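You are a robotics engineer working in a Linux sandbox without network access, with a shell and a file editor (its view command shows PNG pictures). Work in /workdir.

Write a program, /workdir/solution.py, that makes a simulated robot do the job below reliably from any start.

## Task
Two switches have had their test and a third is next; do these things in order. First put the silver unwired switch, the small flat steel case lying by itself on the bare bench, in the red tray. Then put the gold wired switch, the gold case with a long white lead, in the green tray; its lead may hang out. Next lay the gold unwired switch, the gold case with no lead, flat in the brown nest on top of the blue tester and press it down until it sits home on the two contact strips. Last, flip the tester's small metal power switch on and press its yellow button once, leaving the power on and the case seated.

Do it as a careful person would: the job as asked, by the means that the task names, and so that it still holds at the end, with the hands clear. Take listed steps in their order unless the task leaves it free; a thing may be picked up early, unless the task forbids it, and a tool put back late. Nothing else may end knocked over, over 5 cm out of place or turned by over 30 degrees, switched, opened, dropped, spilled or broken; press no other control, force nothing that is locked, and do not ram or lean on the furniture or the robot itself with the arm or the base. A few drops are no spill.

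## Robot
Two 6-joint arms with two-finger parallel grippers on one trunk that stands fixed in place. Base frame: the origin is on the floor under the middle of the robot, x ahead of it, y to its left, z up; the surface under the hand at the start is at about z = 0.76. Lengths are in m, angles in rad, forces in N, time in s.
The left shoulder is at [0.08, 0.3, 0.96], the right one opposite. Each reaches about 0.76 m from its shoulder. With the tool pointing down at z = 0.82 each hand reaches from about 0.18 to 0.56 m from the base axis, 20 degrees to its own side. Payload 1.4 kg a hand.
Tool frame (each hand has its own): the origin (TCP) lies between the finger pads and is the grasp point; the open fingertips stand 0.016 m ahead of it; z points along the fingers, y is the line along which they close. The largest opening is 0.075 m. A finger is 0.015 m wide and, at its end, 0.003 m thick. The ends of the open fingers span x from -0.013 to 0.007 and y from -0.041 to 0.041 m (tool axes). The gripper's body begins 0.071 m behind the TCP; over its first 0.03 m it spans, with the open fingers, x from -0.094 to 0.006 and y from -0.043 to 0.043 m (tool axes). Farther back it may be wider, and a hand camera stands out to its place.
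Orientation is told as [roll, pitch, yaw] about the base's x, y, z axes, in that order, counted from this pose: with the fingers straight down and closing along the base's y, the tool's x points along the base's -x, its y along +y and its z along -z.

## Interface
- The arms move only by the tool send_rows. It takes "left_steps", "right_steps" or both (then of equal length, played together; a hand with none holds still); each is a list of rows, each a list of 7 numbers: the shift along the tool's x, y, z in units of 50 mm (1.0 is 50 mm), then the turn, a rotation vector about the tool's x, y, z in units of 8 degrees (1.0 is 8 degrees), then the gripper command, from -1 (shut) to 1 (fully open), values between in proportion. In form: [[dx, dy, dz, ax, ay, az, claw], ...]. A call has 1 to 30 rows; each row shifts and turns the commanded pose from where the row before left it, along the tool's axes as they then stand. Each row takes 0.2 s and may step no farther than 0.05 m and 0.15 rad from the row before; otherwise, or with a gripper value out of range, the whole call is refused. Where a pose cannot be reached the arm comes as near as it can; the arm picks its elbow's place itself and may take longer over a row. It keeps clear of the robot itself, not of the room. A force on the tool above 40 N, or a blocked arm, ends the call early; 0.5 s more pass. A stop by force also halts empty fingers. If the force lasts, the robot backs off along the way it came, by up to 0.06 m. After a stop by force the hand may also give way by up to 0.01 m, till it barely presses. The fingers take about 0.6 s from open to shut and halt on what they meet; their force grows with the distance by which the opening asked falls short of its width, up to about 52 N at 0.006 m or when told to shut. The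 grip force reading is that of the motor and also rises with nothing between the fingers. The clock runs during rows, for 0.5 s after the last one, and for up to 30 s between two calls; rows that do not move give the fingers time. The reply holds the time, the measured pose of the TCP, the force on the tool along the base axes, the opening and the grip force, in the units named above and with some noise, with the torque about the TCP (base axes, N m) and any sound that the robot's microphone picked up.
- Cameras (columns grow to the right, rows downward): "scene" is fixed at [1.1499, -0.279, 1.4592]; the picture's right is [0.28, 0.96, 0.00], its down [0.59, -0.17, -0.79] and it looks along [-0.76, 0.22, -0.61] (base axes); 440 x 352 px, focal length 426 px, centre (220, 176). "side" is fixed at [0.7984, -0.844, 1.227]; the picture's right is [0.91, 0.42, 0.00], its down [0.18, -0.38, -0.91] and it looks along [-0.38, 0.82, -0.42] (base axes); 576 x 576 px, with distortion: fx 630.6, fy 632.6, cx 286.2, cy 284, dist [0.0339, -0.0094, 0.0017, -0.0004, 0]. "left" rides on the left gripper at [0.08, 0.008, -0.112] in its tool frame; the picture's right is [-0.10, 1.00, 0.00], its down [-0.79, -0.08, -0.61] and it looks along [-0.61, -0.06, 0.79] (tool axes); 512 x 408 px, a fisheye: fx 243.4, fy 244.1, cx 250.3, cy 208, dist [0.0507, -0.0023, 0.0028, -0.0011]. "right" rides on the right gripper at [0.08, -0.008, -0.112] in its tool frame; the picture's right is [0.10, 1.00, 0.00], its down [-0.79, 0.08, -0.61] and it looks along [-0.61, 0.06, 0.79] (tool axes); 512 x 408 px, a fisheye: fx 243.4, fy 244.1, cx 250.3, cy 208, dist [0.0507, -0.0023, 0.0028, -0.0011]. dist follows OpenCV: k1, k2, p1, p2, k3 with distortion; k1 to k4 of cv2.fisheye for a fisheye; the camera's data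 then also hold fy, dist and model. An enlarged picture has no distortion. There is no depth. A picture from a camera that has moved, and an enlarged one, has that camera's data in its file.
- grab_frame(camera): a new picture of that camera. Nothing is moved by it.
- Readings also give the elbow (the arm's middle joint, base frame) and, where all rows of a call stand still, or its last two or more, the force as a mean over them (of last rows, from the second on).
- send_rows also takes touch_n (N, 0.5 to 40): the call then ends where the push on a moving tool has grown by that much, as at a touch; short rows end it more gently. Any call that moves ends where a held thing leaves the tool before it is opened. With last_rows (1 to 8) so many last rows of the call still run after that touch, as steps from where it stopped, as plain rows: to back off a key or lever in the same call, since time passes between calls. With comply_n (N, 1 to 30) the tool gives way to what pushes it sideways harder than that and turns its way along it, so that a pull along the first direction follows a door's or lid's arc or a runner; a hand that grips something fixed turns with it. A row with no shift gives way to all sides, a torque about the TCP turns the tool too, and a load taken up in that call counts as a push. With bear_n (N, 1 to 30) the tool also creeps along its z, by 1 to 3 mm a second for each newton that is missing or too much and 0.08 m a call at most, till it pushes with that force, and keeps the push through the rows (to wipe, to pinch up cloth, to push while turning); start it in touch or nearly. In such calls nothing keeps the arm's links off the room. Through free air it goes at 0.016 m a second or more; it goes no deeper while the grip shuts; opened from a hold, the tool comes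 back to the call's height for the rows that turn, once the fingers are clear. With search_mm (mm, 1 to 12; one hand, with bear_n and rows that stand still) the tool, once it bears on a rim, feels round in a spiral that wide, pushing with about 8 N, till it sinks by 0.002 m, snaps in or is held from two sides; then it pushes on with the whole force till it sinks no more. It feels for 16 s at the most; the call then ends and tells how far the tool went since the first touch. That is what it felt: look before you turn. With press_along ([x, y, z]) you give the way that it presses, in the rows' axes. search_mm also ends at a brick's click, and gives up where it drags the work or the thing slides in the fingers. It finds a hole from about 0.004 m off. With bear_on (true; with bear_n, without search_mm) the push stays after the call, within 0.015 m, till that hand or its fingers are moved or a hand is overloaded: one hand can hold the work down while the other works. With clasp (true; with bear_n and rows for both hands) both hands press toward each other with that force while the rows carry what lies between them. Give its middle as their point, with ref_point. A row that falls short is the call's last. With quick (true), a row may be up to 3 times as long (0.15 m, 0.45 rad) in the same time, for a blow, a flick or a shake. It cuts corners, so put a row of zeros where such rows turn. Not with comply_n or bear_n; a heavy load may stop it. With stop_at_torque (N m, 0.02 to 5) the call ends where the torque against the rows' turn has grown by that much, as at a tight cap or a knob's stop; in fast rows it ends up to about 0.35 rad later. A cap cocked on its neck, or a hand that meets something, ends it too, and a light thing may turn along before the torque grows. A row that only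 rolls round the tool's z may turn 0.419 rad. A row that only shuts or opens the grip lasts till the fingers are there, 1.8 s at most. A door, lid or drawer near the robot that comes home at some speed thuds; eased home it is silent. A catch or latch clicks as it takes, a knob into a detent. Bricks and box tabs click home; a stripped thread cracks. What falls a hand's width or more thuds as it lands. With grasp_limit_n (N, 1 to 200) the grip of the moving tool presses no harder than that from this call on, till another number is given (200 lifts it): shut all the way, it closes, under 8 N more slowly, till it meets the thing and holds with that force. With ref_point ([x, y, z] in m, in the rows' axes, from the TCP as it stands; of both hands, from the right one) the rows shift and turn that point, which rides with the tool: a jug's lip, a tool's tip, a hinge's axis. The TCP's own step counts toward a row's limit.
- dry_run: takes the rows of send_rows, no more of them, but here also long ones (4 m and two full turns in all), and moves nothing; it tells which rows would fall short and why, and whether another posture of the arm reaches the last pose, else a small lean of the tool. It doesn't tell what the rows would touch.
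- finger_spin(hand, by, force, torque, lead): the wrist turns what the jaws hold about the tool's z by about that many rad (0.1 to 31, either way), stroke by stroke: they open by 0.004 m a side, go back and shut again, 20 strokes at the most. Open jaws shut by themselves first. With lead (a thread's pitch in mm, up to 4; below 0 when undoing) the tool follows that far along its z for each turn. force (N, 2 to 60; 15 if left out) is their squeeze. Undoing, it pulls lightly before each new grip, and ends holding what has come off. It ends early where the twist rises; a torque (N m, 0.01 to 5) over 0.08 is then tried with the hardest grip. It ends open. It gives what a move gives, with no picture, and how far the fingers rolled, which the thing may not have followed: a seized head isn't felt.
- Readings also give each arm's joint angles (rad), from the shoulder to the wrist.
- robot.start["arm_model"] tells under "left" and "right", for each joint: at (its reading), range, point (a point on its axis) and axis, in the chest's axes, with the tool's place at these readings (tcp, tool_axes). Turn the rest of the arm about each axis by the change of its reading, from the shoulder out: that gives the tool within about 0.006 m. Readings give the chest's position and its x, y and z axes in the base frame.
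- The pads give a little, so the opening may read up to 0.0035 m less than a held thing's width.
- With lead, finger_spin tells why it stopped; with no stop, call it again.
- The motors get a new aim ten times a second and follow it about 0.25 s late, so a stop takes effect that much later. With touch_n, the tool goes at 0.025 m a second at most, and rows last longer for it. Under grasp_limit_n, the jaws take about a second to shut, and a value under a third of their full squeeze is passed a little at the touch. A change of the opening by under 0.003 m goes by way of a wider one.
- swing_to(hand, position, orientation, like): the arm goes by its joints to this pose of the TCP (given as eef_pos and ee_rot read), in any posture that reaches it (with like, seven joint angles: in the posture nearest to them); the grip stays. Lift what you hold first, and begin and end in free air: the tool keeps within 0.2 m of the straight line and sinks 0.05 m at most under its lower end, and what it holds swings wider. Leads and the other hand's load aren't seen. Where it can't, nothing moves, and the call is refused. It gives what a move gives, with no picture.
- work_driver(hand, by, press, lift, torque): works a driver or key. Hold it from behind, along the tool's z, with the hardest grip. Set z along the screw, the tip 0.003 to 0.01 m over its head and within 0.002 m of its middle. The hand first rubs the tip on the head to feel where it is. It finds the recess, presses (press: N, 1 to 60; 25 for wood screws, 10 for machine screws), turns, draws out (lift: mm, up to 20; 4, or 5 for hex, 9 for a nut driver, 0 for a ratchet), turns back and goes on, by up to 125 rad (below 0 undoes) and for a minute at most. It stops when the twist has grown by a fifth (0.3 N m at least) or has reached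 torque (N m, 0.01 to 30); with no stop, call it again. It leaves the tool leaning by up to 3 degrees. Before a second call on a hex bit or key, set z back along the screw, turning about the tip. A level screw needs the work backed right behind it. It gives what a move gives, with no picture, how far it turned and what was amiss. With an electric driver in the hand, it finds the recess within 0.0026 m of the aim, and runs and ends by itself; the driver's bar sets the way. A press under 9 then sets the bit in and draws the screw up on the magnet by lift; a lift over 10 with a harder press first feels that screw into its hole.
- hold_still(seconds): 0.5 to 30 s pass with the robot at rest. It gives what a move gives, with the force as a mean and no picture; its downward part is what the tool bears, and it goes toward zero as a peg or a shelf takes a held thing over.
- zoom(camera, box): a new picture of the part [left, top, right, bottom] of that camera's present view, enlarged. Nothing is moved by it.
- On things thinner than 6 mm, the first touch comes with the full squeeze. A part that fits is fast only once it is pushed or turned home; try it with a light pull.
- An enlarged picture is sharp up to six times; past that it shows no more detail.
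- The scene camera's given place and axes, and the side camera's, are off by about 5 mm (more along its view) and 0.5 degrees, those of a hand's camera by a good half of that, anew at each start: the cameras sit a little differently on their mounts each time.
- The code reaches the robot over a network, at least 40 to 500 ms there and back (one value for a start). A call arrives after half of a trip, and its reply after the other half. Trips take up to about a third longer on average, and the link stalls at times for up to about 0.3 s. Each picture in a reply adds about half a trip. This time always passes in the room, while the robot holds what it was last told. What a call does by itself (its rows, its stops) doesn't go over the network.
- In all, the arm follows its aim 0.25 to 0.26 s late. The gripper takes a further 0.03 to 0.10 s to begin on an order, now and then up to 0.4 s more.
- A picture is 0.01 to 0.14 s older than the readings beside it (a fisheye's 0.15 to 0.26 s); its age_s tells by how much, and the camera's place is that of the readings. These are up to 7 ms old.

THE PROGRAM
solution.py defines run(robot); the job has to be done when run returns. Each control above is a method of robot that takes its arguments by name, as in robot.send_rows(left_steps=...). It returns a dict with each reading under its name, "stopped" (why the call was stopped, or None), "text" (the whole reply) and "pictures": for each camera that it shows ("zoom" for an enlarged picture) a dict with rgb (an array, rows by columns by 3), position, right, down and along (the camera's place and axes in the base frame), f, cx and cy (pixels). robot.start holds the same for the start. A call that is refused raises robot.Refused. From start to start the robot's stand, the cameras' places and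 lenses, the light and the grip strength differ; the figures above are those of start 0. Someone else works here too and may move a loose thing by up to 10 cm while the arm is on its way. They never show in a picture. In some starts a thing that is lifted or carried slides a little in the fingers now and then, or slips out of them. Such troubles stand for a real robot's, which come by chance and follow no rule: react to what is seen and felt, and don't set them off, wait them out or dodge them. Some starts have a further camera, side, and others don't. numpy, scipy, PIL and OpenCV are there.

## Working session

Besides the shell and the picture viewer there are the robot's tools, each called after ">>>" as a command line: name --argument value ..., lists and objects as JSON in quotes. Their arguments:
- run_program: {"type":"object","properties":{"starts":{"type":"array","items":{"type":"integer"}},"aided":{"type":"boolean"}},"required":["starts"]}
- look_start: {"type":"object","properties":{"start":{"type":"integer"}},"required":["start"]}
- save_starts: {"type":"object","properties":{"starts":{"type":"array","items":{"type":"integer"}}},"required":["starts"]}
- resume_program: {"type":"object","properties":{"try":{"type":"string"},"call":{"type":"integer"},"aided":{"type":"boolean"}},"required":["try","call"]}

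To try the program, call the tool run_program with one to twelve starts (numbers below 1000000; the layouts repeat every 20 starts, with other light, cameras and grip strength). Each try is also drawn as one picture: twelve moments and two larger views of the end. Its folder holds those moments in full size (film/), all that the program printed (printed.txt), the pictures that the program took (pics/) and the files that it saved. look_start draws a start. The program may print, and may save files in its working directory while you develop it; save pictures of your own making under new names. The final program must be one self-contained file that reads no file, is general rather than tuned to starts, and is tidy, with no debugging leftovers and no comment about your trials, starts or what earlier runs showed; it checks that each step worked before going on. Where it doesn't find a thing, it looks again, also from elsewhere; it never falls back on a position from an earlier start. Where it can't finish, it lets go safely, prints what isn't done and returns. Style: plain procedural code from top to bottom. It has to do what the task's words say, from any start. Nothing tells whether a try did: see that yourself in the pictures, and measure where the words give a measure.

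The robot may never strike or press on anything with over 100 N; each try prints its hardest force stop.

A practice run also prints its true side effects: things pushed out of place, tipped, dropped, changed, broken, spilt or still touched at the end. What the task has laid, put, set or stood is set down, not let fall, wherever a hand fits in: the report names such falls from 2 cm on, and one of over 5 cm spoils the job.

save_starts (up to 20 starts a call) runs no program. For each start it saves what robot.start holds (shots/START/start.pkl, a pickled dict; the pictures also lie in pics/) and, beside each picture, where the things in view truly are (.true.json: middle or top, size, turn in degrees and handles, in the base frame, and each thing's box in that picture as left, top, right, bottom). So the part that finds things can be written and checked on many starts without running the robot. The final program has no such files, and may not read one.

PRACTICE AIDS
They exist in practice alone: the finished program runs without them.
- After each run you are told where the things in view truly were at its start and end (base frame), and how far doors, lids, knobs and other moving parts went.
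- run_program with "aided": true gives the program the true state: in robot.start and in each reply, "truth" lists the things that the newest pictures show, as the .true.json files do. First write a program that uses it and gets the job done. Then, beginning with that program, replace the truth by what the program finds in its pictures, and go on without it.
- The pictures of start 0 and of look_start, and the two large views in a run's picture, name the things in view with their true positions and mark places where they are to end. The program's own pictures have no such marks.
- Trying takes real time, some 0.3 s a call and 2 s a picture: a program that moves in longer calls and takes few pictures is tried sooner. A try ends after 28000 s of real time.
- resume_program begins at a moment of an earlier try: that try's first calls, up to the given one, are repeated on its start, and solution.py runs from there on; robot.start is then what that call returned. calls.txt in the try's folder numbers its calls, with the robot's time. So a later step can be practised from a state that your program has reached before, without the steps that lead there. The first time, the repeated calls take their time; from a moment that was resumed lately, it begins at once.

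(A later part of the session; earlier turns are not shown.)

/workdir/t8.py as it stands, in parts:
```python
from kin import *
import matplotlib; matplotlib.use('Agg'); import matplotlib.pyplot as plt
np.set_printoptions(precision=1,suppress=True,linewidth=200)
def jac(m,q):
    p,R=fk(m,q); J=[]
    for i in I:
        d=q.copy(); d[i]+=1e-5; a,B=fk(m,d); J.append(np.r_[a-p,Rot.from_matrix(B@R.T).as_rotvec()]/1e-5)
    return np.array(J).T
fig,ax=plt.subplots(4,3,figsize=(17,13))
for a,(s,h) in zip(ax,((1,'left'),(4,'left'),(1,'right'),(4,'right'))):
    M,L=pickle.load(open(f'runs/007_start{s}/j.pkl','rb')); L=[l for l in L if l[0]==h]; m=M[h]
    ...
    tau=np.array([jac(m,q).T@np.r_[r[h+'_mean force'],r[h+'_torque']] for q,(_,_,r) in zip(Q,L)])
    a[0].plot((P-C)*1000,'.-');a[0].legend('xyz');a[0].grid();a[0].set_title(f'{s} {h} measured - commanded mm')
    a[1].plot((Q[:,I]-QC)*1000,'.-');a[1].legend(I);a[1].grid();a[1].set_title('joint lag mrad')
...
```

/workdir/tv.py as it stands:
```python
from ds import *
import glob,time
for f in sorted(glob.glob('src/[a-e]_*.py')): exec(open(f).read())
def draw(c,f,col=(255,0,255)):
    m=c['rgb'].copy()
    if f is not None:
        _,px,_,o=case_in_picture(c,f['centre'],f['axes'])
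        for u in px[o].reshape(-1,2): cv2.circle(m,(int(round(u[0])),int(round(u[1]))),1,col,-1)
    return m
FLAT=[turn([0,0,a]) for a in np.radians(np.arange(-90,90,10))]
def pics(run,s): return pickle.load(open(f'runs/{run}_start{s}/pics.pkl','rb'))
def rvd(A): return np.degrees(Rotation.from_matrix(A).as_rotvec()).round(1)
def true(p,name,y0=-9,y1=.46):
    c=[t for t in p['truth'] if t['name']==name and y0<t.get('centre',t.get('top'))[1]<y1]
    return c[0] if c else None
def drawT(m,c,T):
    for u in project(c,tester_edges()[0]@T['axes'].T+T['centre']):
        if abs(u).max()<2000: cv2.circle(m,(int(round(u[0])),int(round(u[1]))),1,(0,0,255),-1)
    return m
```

View /workdir/v.png

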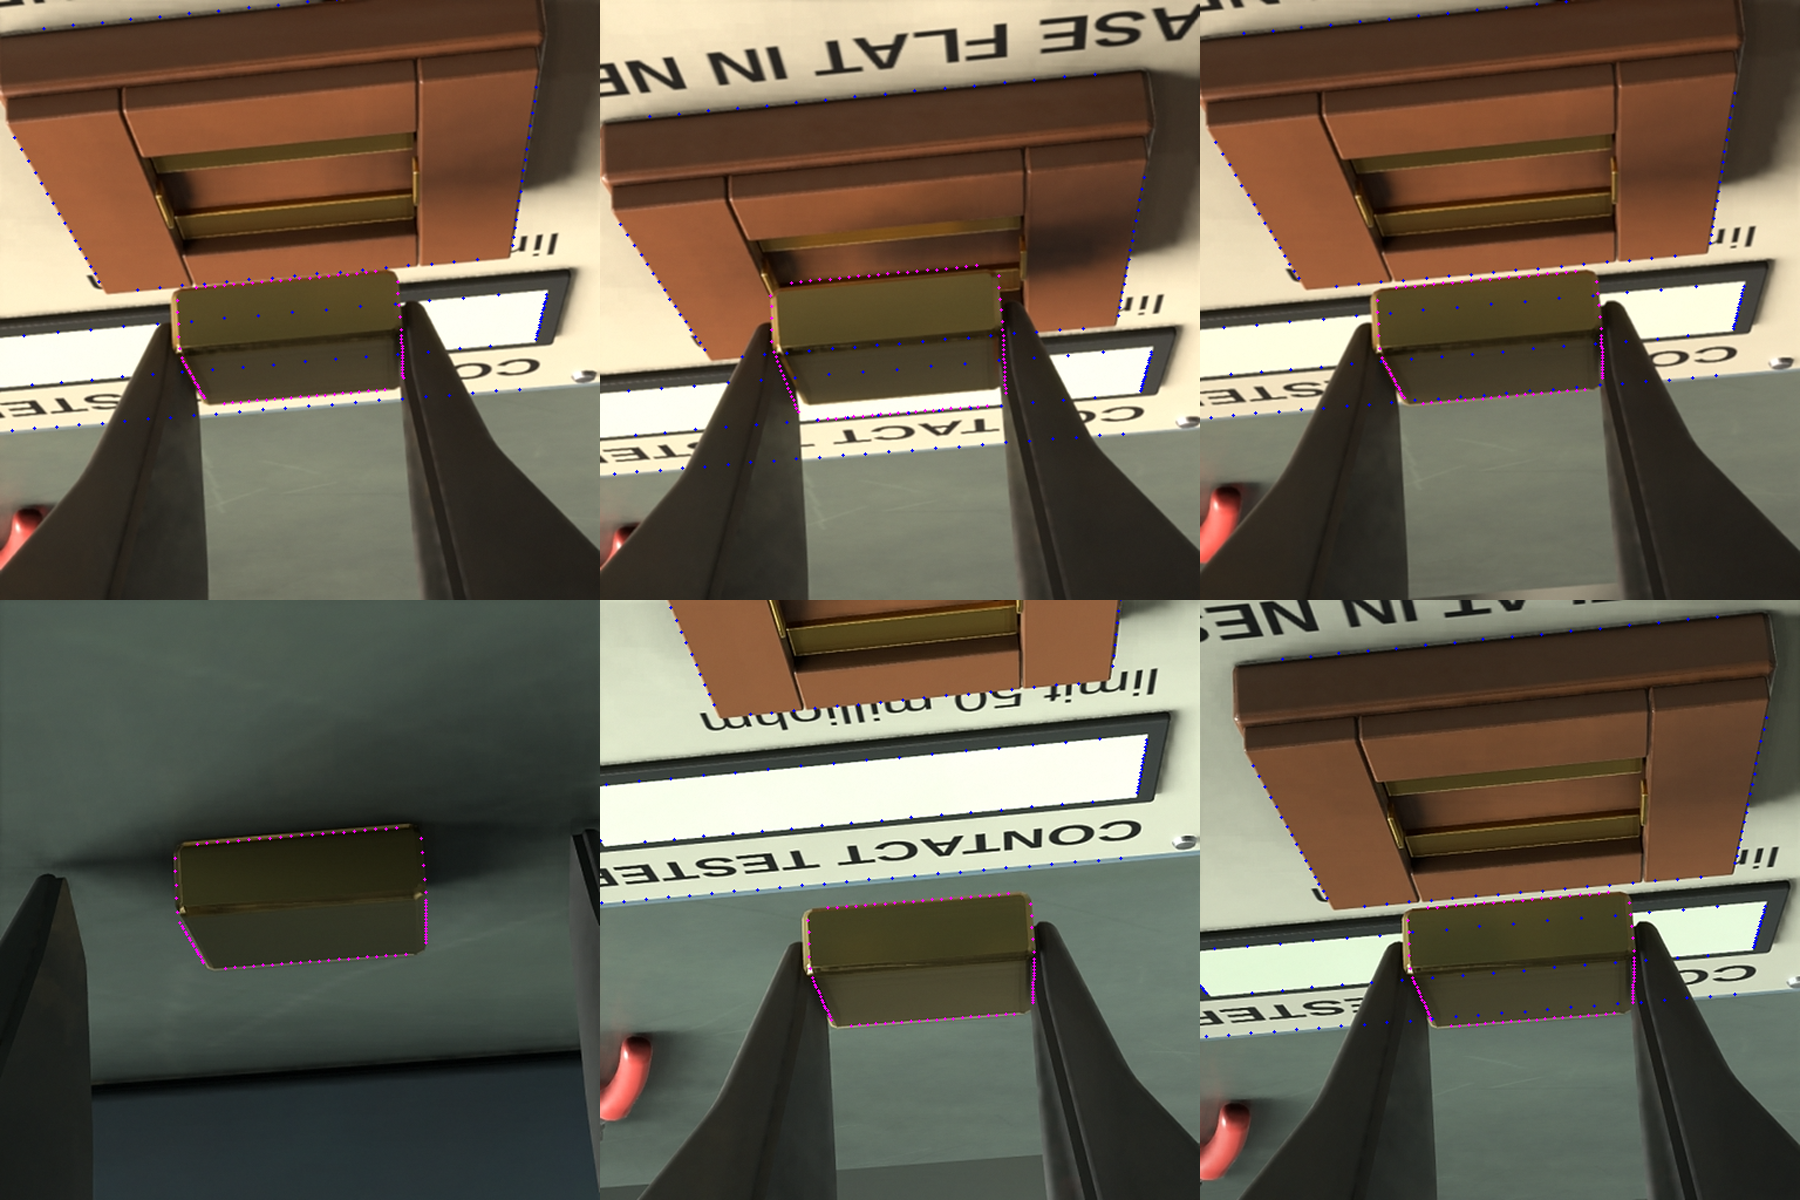

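```bash
cd /workdir
python3 - <<'E'
s=open('/workdir/t8.py').read()
s=s.replace("import matplotlib; matplotlib.use('Agg'); import matplotlib.pyplot as plt\n","").replace("fig,ax=plt.subplots(4,3,figsize=(17,13))\n","ax=range(4)\n")
s=s[:s.index("    a[0].plot")]+'''    lag=(Q[:,I]-QC)*1000
    print(s,h,'range mrad',np.ptp(lag,axis=0),'tau range',np.ptp(tau,axis=0).round(2).tolist())
    if (s,h)==(1,'left'):
        print(np.linalg.inv(jac(m,Q[0]))[:,:3].T,'\\n',jac(m,Q[0])[:3]*1000)
        for l,e,g,t in zip(L,(P-C)*1000,lag,tau): print(np.array(l[1])*1000,e,g.round(),t.round(2).tolist())
'''
open('/workdir/t8.py','w').write(s)
E
python3 t8.py
```

```text
1 left range mrad [ 9.7 33.6 32.5 22.7  9.3 10.2] tau range [0.69, 2.75, 5.2, 4.44, 0.23, 0.15]
[[  0.    5.9 -10.5   4.5   0.    0. ]
 [ -2.    0.   -0.    0.   -1.2  -1.5]
 [ -0.    0.3  -4.6   4.2  -0.    0. ]] 
 [[   1.8  -20.5 -200.6 -215.4   -0.7    0.1]
 [-580.1   -0.    -0.4   -0.4  166.3  -44.1]
 [   0.  -560.1 -367.1 -115.3    0.5   -0.2]]
[ 0.  0. 20.] [0. 0. 0.] [ 0.  0. -0.  0.  0.  0.] [-0.3, 0.92, 1.82, 1.55, 0.14, -0.03]
[ 0.  0. -5.] [ 0.7 -0.3  4. ] [  0.   1. -15.  13.   0.   0.] [-0.3, -1.23, -1.11, -0.61, 0.11, -0.07]
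[ 0.  0. -5.] [-1.  -0.3  2.1] [  0.   2. -13.  17.   0.   1.] [-0.39, -1.17, -0.91, -0.37, 0.15, -0.08]
[ 0.  0. -5.] [-1.7 -0.6  1.2] [ -0.   1. -10.  18.   0.   1.] [-0.28, -0.97, -0.83, -0.39, 0.12, -0.07]
[ 0.  0. -5.] [-1.2 -0.5  1.9] [  0.   1. -10.  15.   0.   1.] [-0.06, -0.87, -1.01, -0.62, 0.07, -0.02]
[ 0.  0. -5.] [-0.8 -0.5  2.7] [  0.   0. -10.  15.   0.   1.] [-0.29, -1.17, -1.24, -0.72, 0.11, -0.04]
[ 0.  0. -5.] [-1.3 -0.7  2.6] [ 0. -1. -7. 15.  0.  1.] [-0.08, -1.19, -1.23, -0.71, 0.08, -0.03]
[ 0.  0. -5.] [-0.2 -0.6  5.3] [ -0.  -3. -14.  17.   0.   1.] [-0.04, -1.12, -0.61, -0.08, 0.04, -0.06]
[ 0.  0. -5.] [-0.7 -0.8  5.9] [  0.  -4. -13.  20.   0.   1.] [-0.34, -1.12, -0.7, -0.16, 0.11, -0.05]
[0. 0. 5.] [-0.9 -0.7  0.9] [-0. -3.  2.  1.  0.  1.] [-0.0, -0.22, -0.65, -0.57, 0.01, -0.04]
[0. 0. 5.] [-3.7 -0.6 -5.6] [ 0. -1. 17. -1.  0.  1.] [0.02, 1.33, 1.66, 1.06, 0.03, -0.05]
[0. 0. 5.] [-3.  -0.9 -5.2] [ 2.  1. 14. -1.  0.  1.] [-0.15, 1.36, 2.11, 1.54, 0.06, -0.06]
[0. 0. 5.] [-2.6 -0.7 -5.3] [ 0.  2. 11.  1.  0.  1.] [0.14, 1.52, 2.26, 1.61, -0.01, -0.03]
[0. 0. 5.] [-3.  -0.4 -5.8] [-0.  2. 13.  0.  0.  1.] [-0.06, 1.24, 1.85, 1.36, 0.05, -0.04]
[0. 0. 5.] [-2.  -0.8 -3.8] [0. 4. 5. 3. 0. 1.] [-0.17, 1.38, 2.12, 1.6, 0.07, -0.06]
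[0. 0. 5.] [-2.1 -0.7 -5.6] [ 0.  3. 13. -3.  0.  1.] [-0.09, 1.34, 1.95, 1.45, 0.07, -0.05]
[0. 0. 5.] [-1.8 -0.7 -3.5] [2. 2. 7. 2. 0. 1.] [-0.06, 0.8, 1.34, 1.06, 0.04, -0.03]
[-2.  0.  0.] [-0.3 -0.8 -4.1] [  0.  14. -11.   9.   0.   1.] [0.12, -1.04, -1.98, -1.68, -0.04, -0.02]
[-2.  0.  0.] [-1.2 -0.7 -9.9] [  0.  22. -11.  13.   0.   1.] [-0.27, -1.07, -2.53, -2.24, 0.13, -0.04]
[-2.  0.  0.] [ -2.5  -0.8 -12.3] [ 0. 22. -4. 14.  0.  1.] [-0.18, -0.87, -2.38, -2.12, 0.02, -0.02]
[-2.  0.  0.] [ -2.3  -0.2 -11.5] [ 0. 24. -9. 17.  0.  1.] [0.0, -0.74, -2.18, -1.96, 0.01, -0.01]
[-2.  0.  0.] [ -2.6  -0.9 -11.3] [ 0. 23. -7. 16.  0.  1.] [0.16, -0.98, -2.33, -1.99, -0.02, -0.03]
[2. 0. 0.] [ -4.4  -1.1 -11.2] [ 0. 12. 10.  8.  0.  1.] [0.08, 1.32, 1.71, 1.16, -0.0, -0.04]
[2. 0. 0.] [-3.4 -1.  -5.4] [ 2.  3. 12.  5.  0.  1.] [-0.29, 1.04, 1.75, 1.36, 0.13, -0.05]
[2. 0. 0.] [-3.1 -0.9 -1. ] [ 2. -8. 15.  3.  0.  1.] [-0.34, 1.33, 2.37, 1.88, 0.16, -0.07]
[2. 0. 0.] [-2.4 -1.1  1.4] [ 2. -9. 10.  2. -1.  1.] [-0.1, 1.4, 2.67, 2.2, 0.06, -0.06]
[2. 0. 0.] [-2.1 -1.1  2. ] [ 2. -8.  7.  4. -1.  1.] [-0.13, 1.16, 2.36, 2.03, 0.03, 0.01]
[0. 2. 0.] [-1.3 -2.1  1.6] [ 3. -5.  0.  7.  1.  4.] [0.0, 1.22, 2.28, 1.89, 0.0, 0.01]
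[0. 2. 0.] [-1.5 -3.   1.7] [ 7. -5.  2.  6.  4.  7.] [0.16, 0.07, 0.34, 0.34, -0.05, 0.04]
[0. 2. 0.] [-1.5 -4.4  1.7] [ 9. -5.  3.  6.  4.  9.] [0.17, -0.04, 0.32, 0.37, -0.02, 0.04]
[0. 2. 0.] [-1.4 -4.4  1.5] [ 8. -5.  4.  6.  3. 10.] [0.3, 0.06, 0.56, 0.6, -0.07, 0.07]
[ 0. -2.  0.] [-1.5 -3.   1.5] [ 5. -5.  3.  6.  0.  7.] [0.1, 0.15, 0.57, 0.54, -0.02, 0.04]
[ 0. -2.  0.] [-1.6 -1.9  1.6] [ 3. -5.  3.  6. -0.  4.] [0.1, -0.89, -1.07, -0.72, -0.02, 0.0]
[ 0. -2.  0.] [-1.6 -0.7  1.3] [ 1. -5.  2.  6. -3.  1.] [-0.11, -0.11, 0.45, 0.56, 0.02, -0.05]
[ 0. -2.  0.] [-2.1  0.   0.4] [-1. -5.  5.  4. -5.  0.] [-0.29, -0.91, -1.08, -0.73, 0.09, -0.05]
4 left range mrad [ 9.8 33.7 31.6 20.4  7.7 10.4] tau range [0.63, 3.02, 5.98, 5.09, 0.22, 0.18]
1 right range mrad [ 7.1 31.4 22.  18.1  6.2 10.2] tau range [0.78, 2.33, 3.98, 2.93, 0.27, 0.23]
4 right range mrad [11.6 31.1 21.8 16.2  8.2 12.2] tau range [0.8, 2.49, 4.65, 3.4, 0.23, 0.23]
```

```bash
cd /workdir && ls && cat mk.sh && wc -l src/*.py && cat src/a_head.py src/b_geom.py src/c_case.py
```

```text
__pycache__
ba.py
base.py
dev.py
ds.py
exp.py
exp2.py
fit0.py
g.pkl
kin.py
m_left0.png
m_left1.png
m_right0.png
m_right1.png
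m_scene0.png
m_scene1.png
man.py
mk.sh
mm.py
mont.py
pics
rect.py
runs
shots
solution.py
src
start0
t1.py
t2.py
t3.py
t4.py
t5.py
t6.py
t7.py
t8.py
tab.py
tv.py
v.png
#!/bin/sh
# ./mk.sh            -> final solution ; ./mk.sh dev.py / ./mk.sh exp.py dev.py -> with extras
cd /workdir; cat src/*.py "$@" > solution.py; python3 -m py_compile solution.py && wc -l solution.py
   55 src/a_head.py
   85 src/b_geom.py
  132 src/c_case.py
   82 src/d_tester.py
   94 src/e_bench.py
  176 src/f_move.py
   82 src/g_pick.py
   93 src/i_nest.py
  799 total
"""Sort two tested switches into their trays, then seat and test the third.

The hand cameras find every thing anew. Known shapes are fitted to the edges in
their pictures, which also shows how far a hand leans from where it is read.
"""
import cv2
import numpy as np
from scipy import ndimage
from scipy.optimize import least_squares
from scipy.spatial.transform import Rotation

UP = np.array([0.0, 0.0, 1.0])
BENCH_Z = 0.76

# The hands: tool axes with the fingers straight down, and in those axes the
# fingertips' lowest corner and the wrist. A negative tilt points the fingers ahead.
DOWN = np.diag([-1.0, 1.0, -1.0])
TIP = np.array([0.004, 0.0, 0.016])
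WRIST = np.array([-0.042, 0.0, -0.2406])
SHOULDERS = {"left": np.array([0.08, 0.3, 0.96]), "right": np.array([0.08, -0.3, 0.96])}
WRIST_REACH = 0.47
WIDEST = 0.075
GRIP_FORCE = 25
STEP = 0.004
TESTER_TILT = -0.66

# A switch case: half sizes along its short side, long side and height.
CASE = np.array([0.0095, 0.012, 0.004])
CASE_ROUNDING = 0.0009

# A tray: half sizes of its rim, and its height.
TRAY = np.array([0.06, 0.075])
TRAY_HEIGHT = 0.04

# The tester, counted from the middle of its nest's floor.
NEST_HEIGHT = 0.070
PANEL_Z = -0.0066
RIM_Z = 0.003
BUTTON = np.array([-0.003, -0.072, 0.001])
TOGGLE = np.array([-0.003, -0.125, -0.004])
# Outlines: x range, y range, height, bright inside (1) or outside (-1), points a side, sides.
TESTER_OUTLINES = [
    ((-0.0439, 0.1042), (-0.1591, 0.0518), PANEL_Z, 1, 40, (0, 1, 2, 3)),
    ((0.0502, 0.0722), (-0.0591, 0.0350), -0.0038, 1, 16, (0, 1, 2, 3)),
    ((-0.0218, 0.0218), (-0.0268, 0.0268), RIM_Z, -1, 16, (1, 2, 3)),
    ((-0.0224, 0.0224), (-0.0268, 0.0268), PANEL_Z, -1, 16, (0,)),
]

STATE = {}


class Amiss(Exception):
    """A step did not work out; it may be tried again."""


# ---------------------------------------------------------------- geometry

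def unit(v):
    return v / (np.linalg.norm(v, axis=-1, keepdims=True) + 1e-12)


def turn(vector):
    return Rotation.from_rotvec(vector).as_matrix()


def heading(axes):
    return float(np.arctan2(-axes[0, 1], axes[1, 1]))


def lean(axes):
    return float(np.arccos(np.clip(axes[2, 2], -1, 1)))


def wrap(angle, period):
    return (angle + period / 2) % period - period / 2


def project(cam, points):
    """Pixels of points in the base frame."""
    d = np.asarray(points) - cam["position"]
    x, y, z = d @ cam["right"], d @ cam["down"], d @ cam["along"]
    if cam.get("model") == "fisheye":
        r = np.hypot(x, y) + 1e-12
        t = np.arctan2(r, z)
        scale = t * np.polyval([*cam["dist"][::-1], 1], t * t) / r
    else:
        scale = 1 / np.maximum(z, 1e-6)
    return np.stack([cam["cx"] + cam["f"] * x * scale,
                     cam["cy"] + cam.get("fy", cam["f"]) * y * scale], -1)


def ray(cam, pixel):
    """Direction in the base frame in which a pixel looks."""
    x = (pixel[0] - cam["cx"]) / cam["f"]
    y = (pixel[1] - cam["cy"]) / cam.get("fy", cam["f"])
    z = 1.0
    if cam.get("model") == "fisheye":
        r = t = np.hypot(x, y) + 1e-12
        for _ in range(6):
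            t = r / np.polyval([*cam["dist"][::-1], 1], t * t)
        x, y, z = x / r * np.sin(t), y / r * np.sin(t), np.cos(t)
    return unit(x * cam["right"] + y * cam["down"] + z * cam["along"])


def on_plane(cam, pixel, z):
    d = ray(cam, pixel)
    return cam["position"] + d * (z - cam["position"][2]) / min(d[2], -0.05)


def tones(cam):
    """Brightness, warmth and greenness of a picture, on a log scale."""
    if "tones" not in cam:
        r, g, b = np.moveaxis(np.log(cam["rgb"].astype(np.float32) + 8), -1, 0)
        cam["tones"] = np.dstack([(r + g + b) / 3, r - b, g - (r + b) / 2])
    return cam["tones"]


def sample(image, pixels):
    """Values of an image between its pixels, NaN beyond its border."""
    at = [pixels[..., 1], pixels[..., 0]]
    planes = np.moveaxis(np.atleast_3d(image), -1, 0)
    return np.stack([ndimage.map_coordinates(p, at, order=1, cval=np.nan) for p in planes], -1)


def edge_normals(cam, points, along, outward):
    """Pixels of points on edges, and the edges' outward normals in the picture."""
    pixels = project(cam, points)
    t = unit(project(cam, points + 1e-4 * along) - pixels)
    normals = np.stack([-t[..., 1], t[..., 0]], -1)
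    side = ((project(cam, points + 1e-4 * outward) - pixels) * normals).sum(-1, keepdims=True)
    return pixels, normals * np.sign(side)


def peak_offsets(strength, index, offsets):
    """Places of the chosen peaks, finer than the steps of their profiles."""
    rows = np.arange(len(index))
    a, b, c = (strength[rows, index + i] for i in (-1, 0, 1))
    return offsets[index] + np.clip(0.25 * (a - c) / np.minimum(a - 2 * b + c, -1e-9), -0.5, 0.5)


# ---------------------------------------------------------------- seeing a case

def case_edges(eye):
    """Pieces of a case's edges as seen from eye, all in the case's own axes.

    Gives points (pieces by 5), directions, outward normals and which pieces are
    on the silhouette; the others are creases between two faces in view.
    """
    half = CASE - CASE_ROUNDING
    points, along, outward, outline = [], [], [], []
    for axis, count in enumerate((3, 4, 1)):
        a, b = (axis + 1) % 3, (axis + 2) % 3
        for sa, sb in ((1, 1), (1, -1), (-1, 1), (-1, -1)):
            faces = int(sa * eye[a] > half[a]) + int(sb * eye[b] > half[b])
            if faces == 0:
                continue
            direction, corner = np.eye(3)[axis], np.zeros(3)
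            corner[[a, b]] = sa, sb
            middle = corner * half
            normal = unit(np.cross(direction, middle - eye))
            normal *= np.sign(normal @ corner) or 1
            middle = middle + CASE_ROUNDING * (normal if faces == 1 else unit(corner))
            steps = np.linspace(-0.88, 0.88, 5 * count).reshape(count, 5, 1)
            points.extend(middle + steps * direction * half)
            along += [direction] * count
            outward += [normal] * count
            outline += [faces == 1] * count
    return np.array(points), np.array(along), np.array(outward), np.array(outline)


def case_in_picture(cam, centre, axes):
    points, along, outward, outline = case_edges(axes.T @ (cam["position"] - centre))
    pixels, normals = edge_normals(cam, points @ axes.T + centre, (along @ axes.T)[:, None],
                                   (outward @ axes.T)[:, None])
    return points, pixels, normals, outline


def contrast(cam, metal):
    """The picture's tones, weighed for what sets that metal off from its ground."""
    if metal not in cam:
        weights = {"gold": [0.1, 1, 2], "silver": [1, 1, 2.5]}[metal]
        cam[metal] = cv2.GaussianBlur(tones(cam) * np.float32(weights), (0, 0), 1.0)
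    return cam[metal]


def guess_case(cam, centre, poses, slack):
    """Slides a case's outline over the picture in each of the poses, at a few
    distances and up to slack from centre; gives the best matches."""
    shrink, bins = 3, 12
    image = contrast(cam, "silver")
    sharp = image - cv2.GaussianBlur(image, (0, 0), 5)
    gx, gy = (cv2.Sobel(sharp, cv2.CV_32F, *d, scale=1 / 8) for d in ((1, 0), (0, 1)))
    xx, xy, yy = (cv2.blur((u * v).sum(-1), (3, 3)) for u, v in ((gx, gx), (gx, gy), (gy, gy)))
    distance = np.linalg.norm(centre - cam["position"])
    reach = int(slack * cam["f"] / distance / shrink)
    pad = 2 * reach + 1
    maps = []
    for angle in np.arange(bins) * np.pi / bins:
        across = (xx - yy) * np.cos(2 * angle) + 2 * xy * np.sin(2 * angle)
        strength = np.maximum(across, 0) / (xx + yy + 0.008 ** 2)
        strength = cv2.GaussianBlur(cv2.dilate(strength ** 2, np.ones((3, 3))), (0, 0), 2.5)
        maps.append(np.pad(strength[::shrink, ::shrink], pad))
    matches = []
    for axes in poses:
        for scale in (0.86, 0.93, 1.0, 1.07, 1.15):
            place = cam["position"] + scale * (centre - cam["position"])
            _, pixels, normals, _ = case_in_picture(cam, place, axes)
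            pixels, normals = pixels[:, 1::2].reshape(-1, 2), normals[:, 1::2].reshape(-1, 2)
            which = np.round(np.arctan2(normals[:, 1], normals[:, 0]) / np.pi * bins).astype(int)
            total = np.zeros((pad, pad), np.float32)
            for (u, v), k in zip(np.round(pixels / shrink).astype(int) + pad - reach, which):
                window = maps[k % bins][max(v, 0):max(v + pad, 0), max(u, 0):max(u + pad, 0)]
                if window.shape == total.shape:
                    total += window
            v, u = np.unravel_index(total.argmax(), total.shape)
            pixel = project(cam, place) + shrink * np.array([u - reach, v - reach])
            matches.append((total.max() / len(pixels),
                            cam["position"] + scale * distance * ray(cam, pixel), axes))
    return sorted(matches, key=lambda m: -m[0])[:3]


def refine_case(cam, metal, centre, axes, state):
    """Fits a case's silhouette to the sharp edges near it.

    The fingers hide the flanks of a "held" case and keep it square; the nest hides
    the foot of a "sunk" one, for which the creases of its top stand in.
    """
    x = np.zeros(6)
    leeway = np.r_[(0.02, 0.3, 0.02) if state == "held" else (0.07, 0.07, 0.2), [0.02] * 3]
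    zoom = cam["f"] / np.linalg.norm(centre - cam["position"]) / 9000
    for reach in np.array([14, 11, 8, 6, 4, 3]) * zoom:
        points, pixels, normals, used = case_in_picture(cam, centre + x[3:], axes @ turn(x[:3]))
        points, n = points[:, 2], normals[:, 2]
        if state == "held":
            used = used & (np.abs(points[:, 0]) > CASE[0] - 2 * CASE_ROUNDING)
        if state == "sunk":
            used = (points[:, 2] > CASE[2] / 2) | (used & (points[:, 2] > -CASE[2] / 2))
        offsets = np.arange(-round(reach) - 4, round(reach) + 4.1, 0.5)
        profiles = sample(contrast(cam, metal), pixels[:, :, None]
                          + offsets[:, None] * normals[:, :, None]).mean(1)
        strength = np.linalg.norm(np.nan_to_num(profiles[:, 2:] - profiles[:, :-2]), axis=-1)
        offsets = offsets[1:-1]
        peaks = strength - ndimage.grey_opening(strength, (1, 13))
        peaks *= (strength == ndimage.maximum_filter(strength, (1, 13))) & (peaks > 0.004)
        peaks[:, :6] = peaks[:, -6:] = 0
        if metal == "gold":
            merit = np.sqrt(peaks) * np.exp(-(offsets / reach) ** 2)
        else:  # Bare steel has glints inside its silhouette: take the outermost edge.
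            merit = (peaks > 0.3 * peaks.max(1, keepdims=True)) * np.arange(len(offsets))
        index = np.maximum(merit.argmax(1), 1)
        seen = peaks.any(1) & used
        found = pixels[:, 2] + peak_offsets(strength, index, offsets)[:, None] * n

        def misfit(x):
            moved = points @ (axes @ turn(x[:3])).T + centre + x[3:]
            gaps = ((project(cam, moved) - found) * n).sum(1)[seen]
            return np.r_[gaps, x / leeway]

        fit = least_squares(misfit, x, loss="cauchy", f_scale=max(reach / 4, 1), x_scale=0.01)
        x = fit.x
    support = np.exp(-(fit.fun[:-6] / 1.5) ** 2).sum() / used.sum()
    return {"centre": centre + x[3:], "axes": axes @ turn(x[:3]), "support": support}


def fit_case(cam, metal, centre, poses, slack, state="lying"):
    """The case that an enlarged picture shows within slack of centre, or None."""
    fits = [{**refine_case(cam, metal, place, axes, state), "match": match}
            for match, place, axes in guess_case(cam, centre, poses, slack)]
    best = max(fits, key=lambda f: f["support"] + f["match"])
    return best if best["support"] > 0.5 and best["match"] > 0.5 else None
```

```bash
cd /workdir && cat src/d_tester.py src/e_bench.py
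```

```text
# ---------------------------------------------------------------- seeing the tester

def tester_edges():
    """Points on the tester's outlines, their directions and their bright sides."""
    points, along, bright = [], [], []
    for xs, ys, z, sign, count, sides in TESTER_OUTLINES:
        for side in sides:
            t = np.linspace(0.08, 0.92, count)
            across, end = side // 2, side % 2
            line = np.full((count, 3), z)
            line[:, across] = (xs, ys)[across][end]
            line[:, 1 - across] = np.interp(t, (0, 1), (ys, xs)[across])
            points.extend(line)
            along += [np.eye(3)[1 - across]] * count
            bright += [np.eye(3)[across] * sign * (1 - 2 * end)] * count
    return np.array(points), np.array(along), np.array(bright)


def find_tester_edges(cam, points, along, bright, reach):
    pixels, normals = edge_normals(cam, points, along, bright)
    offsets = np.arange(-reach - 1, reach + 1.01, 0.5)
    green = cv2.GaussianBlur(cam["rgb"][..., 1].astype(np.float32), (0, 0), 0.6)
    profiles = sample(green, pixels[:, None] + offsets[:, None] * normals[:, None])[..., 0]
    rise, offsets = np.nan_to_num(profiles[:, 2:] - profiles[:, :-2]), offsets[1:-1]
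    index = 1 + (rise * np.exp(-0.5 * (offsets / reach) ** 2))[:, 1:-1].argmax(1)
    seen = (rise[np.arange(len(index)), index] > 5) & np.isfinite(profiles).all(1)
    return pixels + peak_offsets(rise, index, offsets)[:, None] * normals, normals, seen


def fit_tester(cams, centre, axes, reaches=(12, 8, 6, 4, 3, 2, 2)):
    """Fits the tester's outlines to a wide picture and any enlarged ones; None if they don't fit."""
    points, along, bright = tester_edges()
    x = np.zeros(6)
    for reach in reaches:
        now = turn(x[:3]) @ axes
        used = cams if reach < 5 else cams[:1]
        edges = [find_tester_edges(cam, points @ now.T + centre + x[3:], along @ now.T,
                                   bright @ now.T, reach * (cam["f"] / cams[0]["f"]) ** 0.7)
                 for cam in used]

        def misfit(x):
            moved = points @ (turn(x[:3]) @ axes).T + centre + x[3:]
            gaps = [((project(cam, moved) - found) * normals).sum(1)[seen]
                    for cam, (found, normals, seen) in zip(used, edges)]
            return np.concatenate(gaps + [x[:3] / 0.2, x[3:] / 0.03])

        fit = least_squares(misfit, x, loss="cauchy", f_scale=reach / 4, x_scale=0.01)
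        x = fit.x
    support = (np.abs(fit.fun[:edges[0][2].sum()]) < 0.7).sum() / len(points)
    if support < 0.4:
        return None
    return {"centre": centre + x[3:], "axes": turn(x[:3]) @ axes, "support": support}


def blobs(mask, least):
    """Middles and areas of a mask's patches, the largest first."""
    _, _, stats, middles = cv2.connectedComponentsWithStats(mask.astype(np.uint8))
    patches = [(m, s[4]) for m, s in zip(middles[1:], stats[1:]) if s[4] >= least]
    return sorted(patches, key=lambda p: -p[1])


def spot_tester(cam):
    """Finds the tester by its yellow button beside its brown nest."""
    r, g, b = np.moveaxis(np.log(cam["rgb"].astype(np.float32) + 8), -1, 0)
    z = BENCH_Z + NEST_HEIGHT
    buttons = blobs((g - b > 0.5) & (r - g < 0.4) & (cam["rgb"][..., 0] > 110), 40)[:4]
    nests = blobs((r - g > 0.25) & (r - g < 0.9) & (g - b > 0.1), 150)[:4]
    fits = []
    for button, _ in buttons:
        for nest, _ in nests:
            centre = on_plane(cam, nest, z)
            line = centre - on_plane(cam, button, z)
            if not 0.05 < np.linalg.norm(line) < 0.10:
                continue
            axes = turn(UP * (np.arctan2(line[1], line[0]) - np.arctan2(-BUTTON[1], -BUTTON[0])))
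            nearer = np.linalg.norm(BUTTON) / np.linalg.norm(line)
            for scale in (1.0, nearer):
                place = cam["position"] + scale * (centre - cam["position"])
                fits.append(fit_tester([cam], place, axes, (16, 12, 8, 6, 4, 3, 2, 2)))
    return max(filter(None, fits), key=lambda f: f["support"], default=None)


# ---------------------------------------------------------------- seeing the bench

def top_view(cam, z):
    """A hand camera's tones laid out on a level plane, 1 mm a cell.

    Gives the tones less those of the bench, the cells in view and the cells' places.
    """
    middle = on_plane(cam, (cam["cx"], 0.4 * cam["cy"]), z)
    xs, ys = np.meshgrid(np.arange(-0.2, 0.25, 0.001), np.arange(-0.3, 0.3, 0.001), indexing="ij")
    places = np.dstack([xs + middle[0], ys + middle[1], np.full_like(xs, z)])
    pixels = project(cam, places).astype(np.float32)
    view = cv2.remap(tones(cam), pixels, None, cv2.INTER_LINEAR, borderMode=cv2.BORDER_REPLICATE)
    u, v = np.moveaxis(pixels - [cam["cx"], cam["cy"]], -1, 0) / cam["f"]
    past_fingers = (v < -0.17) | ((np.abs(u) > 0.7) & (v < 0.1))
    in_view = (pixels[..., 1] > 1) & (np.hypot(u, v) < 1.02) & past_fingers
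    plain = view[in_view & (np.abs(view[..., 2]) < 0.22) & (np.abs(view[..., 1]) < 0.6)]
    return view - (np.median(plain, axis=0) if len(plain) else 0), in_view, places


def spot_cases(cam, metal, z):
    """Places of case-sized patches in that metal's colour, with how crowded each lies."""
    view, in_view, places = top_view(cam, z)
    view = cv2.medianBlur(np.ascontiguousarray(cv2.medianBlur(view, 5)[::2, ::2]), 5)
    in_view, places = in_view[::2, ::2], places[::2, ::2]
    warm, green = view[..., 1], view[..., 2]
    if metal == "gold":
        likely = (warm > 0.27) & (warm < 0.95) & (green > -0.05)
    else:
        likely = (warm > -0.12) & (warm < 0.25) & (green > -0.15) & (green < -0.015)
    view = view * np.float32([0.2, 1, 3])
    angles = np.arange(16) * np.pi / 8
    rings = np.array([[np.roll(view, (round(r * np.cos(a)), round(r * np.sin(a))), (0, 1))
                       for a in angles] for r in (13, 20)])
    apart = np.sort(np.linalg.norm(rings[0] - view, axis=-1), axis=0)[1]
    score = cv2.GaussianBlur(np.minimum(apart, 0.5) * likely, (0, 0), 2.5)
    peaks = (score == ndimage.maximum_filter(score, 15)) & in_view
    spots = []
    for i, j in zip(*np.nonzero(peaks & (score > (0.15 if metal == "gold" else 0.04)))):
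        around = rings[:, :, i, j].reshape(-1, 3)
        crowd = np.minimum(np.linalg.norm(around - np.median(around, axis=0), axis=1), 0.3).mean()
        spots.append((places[i, j], crowd / score[i, j]))
    return spots


def has_lead(cam, centre):
    """Whether a thin white line leads away from a case."""
    brightness = tones(cam)[..., 0]
    width = 2 * int(0.003 * cam["f"] / np.linalg.norm(centre - cam["position"])) + 3
    thin = cv2.morphologyEx(brightness, cv2.MORPH_TOPHAT, np.ones((width, width)))
    angles = np.linspace(0, 2 * np.pi, 360, endpoint=False)
    ring = np.stack([np.cos(angles), np.sin(angles), 0 * angles], -1)
    traced = np.ones(360, bool)
    for radius in np.arange(0.022, 0.043, 0.002):
        values = np.nan_to_num(sample(thin, project(cam, centre + radius * ring))[:, 0])
        traced = ndimage.maximum_filter1d(traced, 21, mode="wrap") & (values > 0.2)
    return bool(traced.any())


def spot_tray(cam, colour, bench):
    """Fits a tray's silhouette to the largest patch of its colour; None if there is none."""
    z = bench + TRAY_HEIGHT
    view, in_view, places = top_view(cam, z)
    if colour == "red":
        mask = (view[..., 2] < -0.22) & (view[..., 1] > 0.35)
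    else:
        mask = (view[..., 2] > 0.11) & (view[..., 1] < 0.25)
    mask = ndimage.binary_opening(mask & in_view, np.ones((3, 3)))
    labels, count = ndimage.label(ndimage.binary_closing(mask, np.ones((5, 5))))
    sizes = np.bincount(labels.ravel())[1:]
    if count == 0 or sizes.max() < 5000:
        return None
    patch = labels == sizes.argmax() + 1
    points = places[patch][:, :2]
    angles = np.arange(36) * np.pi / 18
    ways = np.stack([np.cos(angles), np.sin(angles)])
    spans = points @ ways
    whole = ndimage.minimum_filter(in_view, 11)[patch][spans.argmax(0)]
    spans = spans.max(0)
    eye = cam["position"]
    rim = (TRAY - 0.002) * [[1, 1], [1, -1], [-1, 1], [-1, -1]]

    def misfit(x):
        top = rim @ turn(UP * x[2])[:2, :2].T + x[:2]
        foot = eye[:2] + (top - eye[:2]) * (eye[2] - z) / (eye[2] - bench)
        gaps = (np.vstack([top, foot]) @ ways).max(0) - spans
        return np.where(whole, gaps, np.minimum(gaps, 0) + 0.02 * gaps)

    fit = min((least_squares(misfit, [*points.mean(0), yaw], loss="soft_l1", f_scale=0.003)
               for yaw in (0, 0.8, -0.8, 1.57)), key=lambda f: f.cost)
    if np.median(np.abs(fit.fun[whole])) > 0.012 if whole.any() else True:
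        return None
    return {"centre": np.r_[fit.x[:2], bench], "axes": turn(UP * fit.x[2]), "whole": whole.mean()}
```

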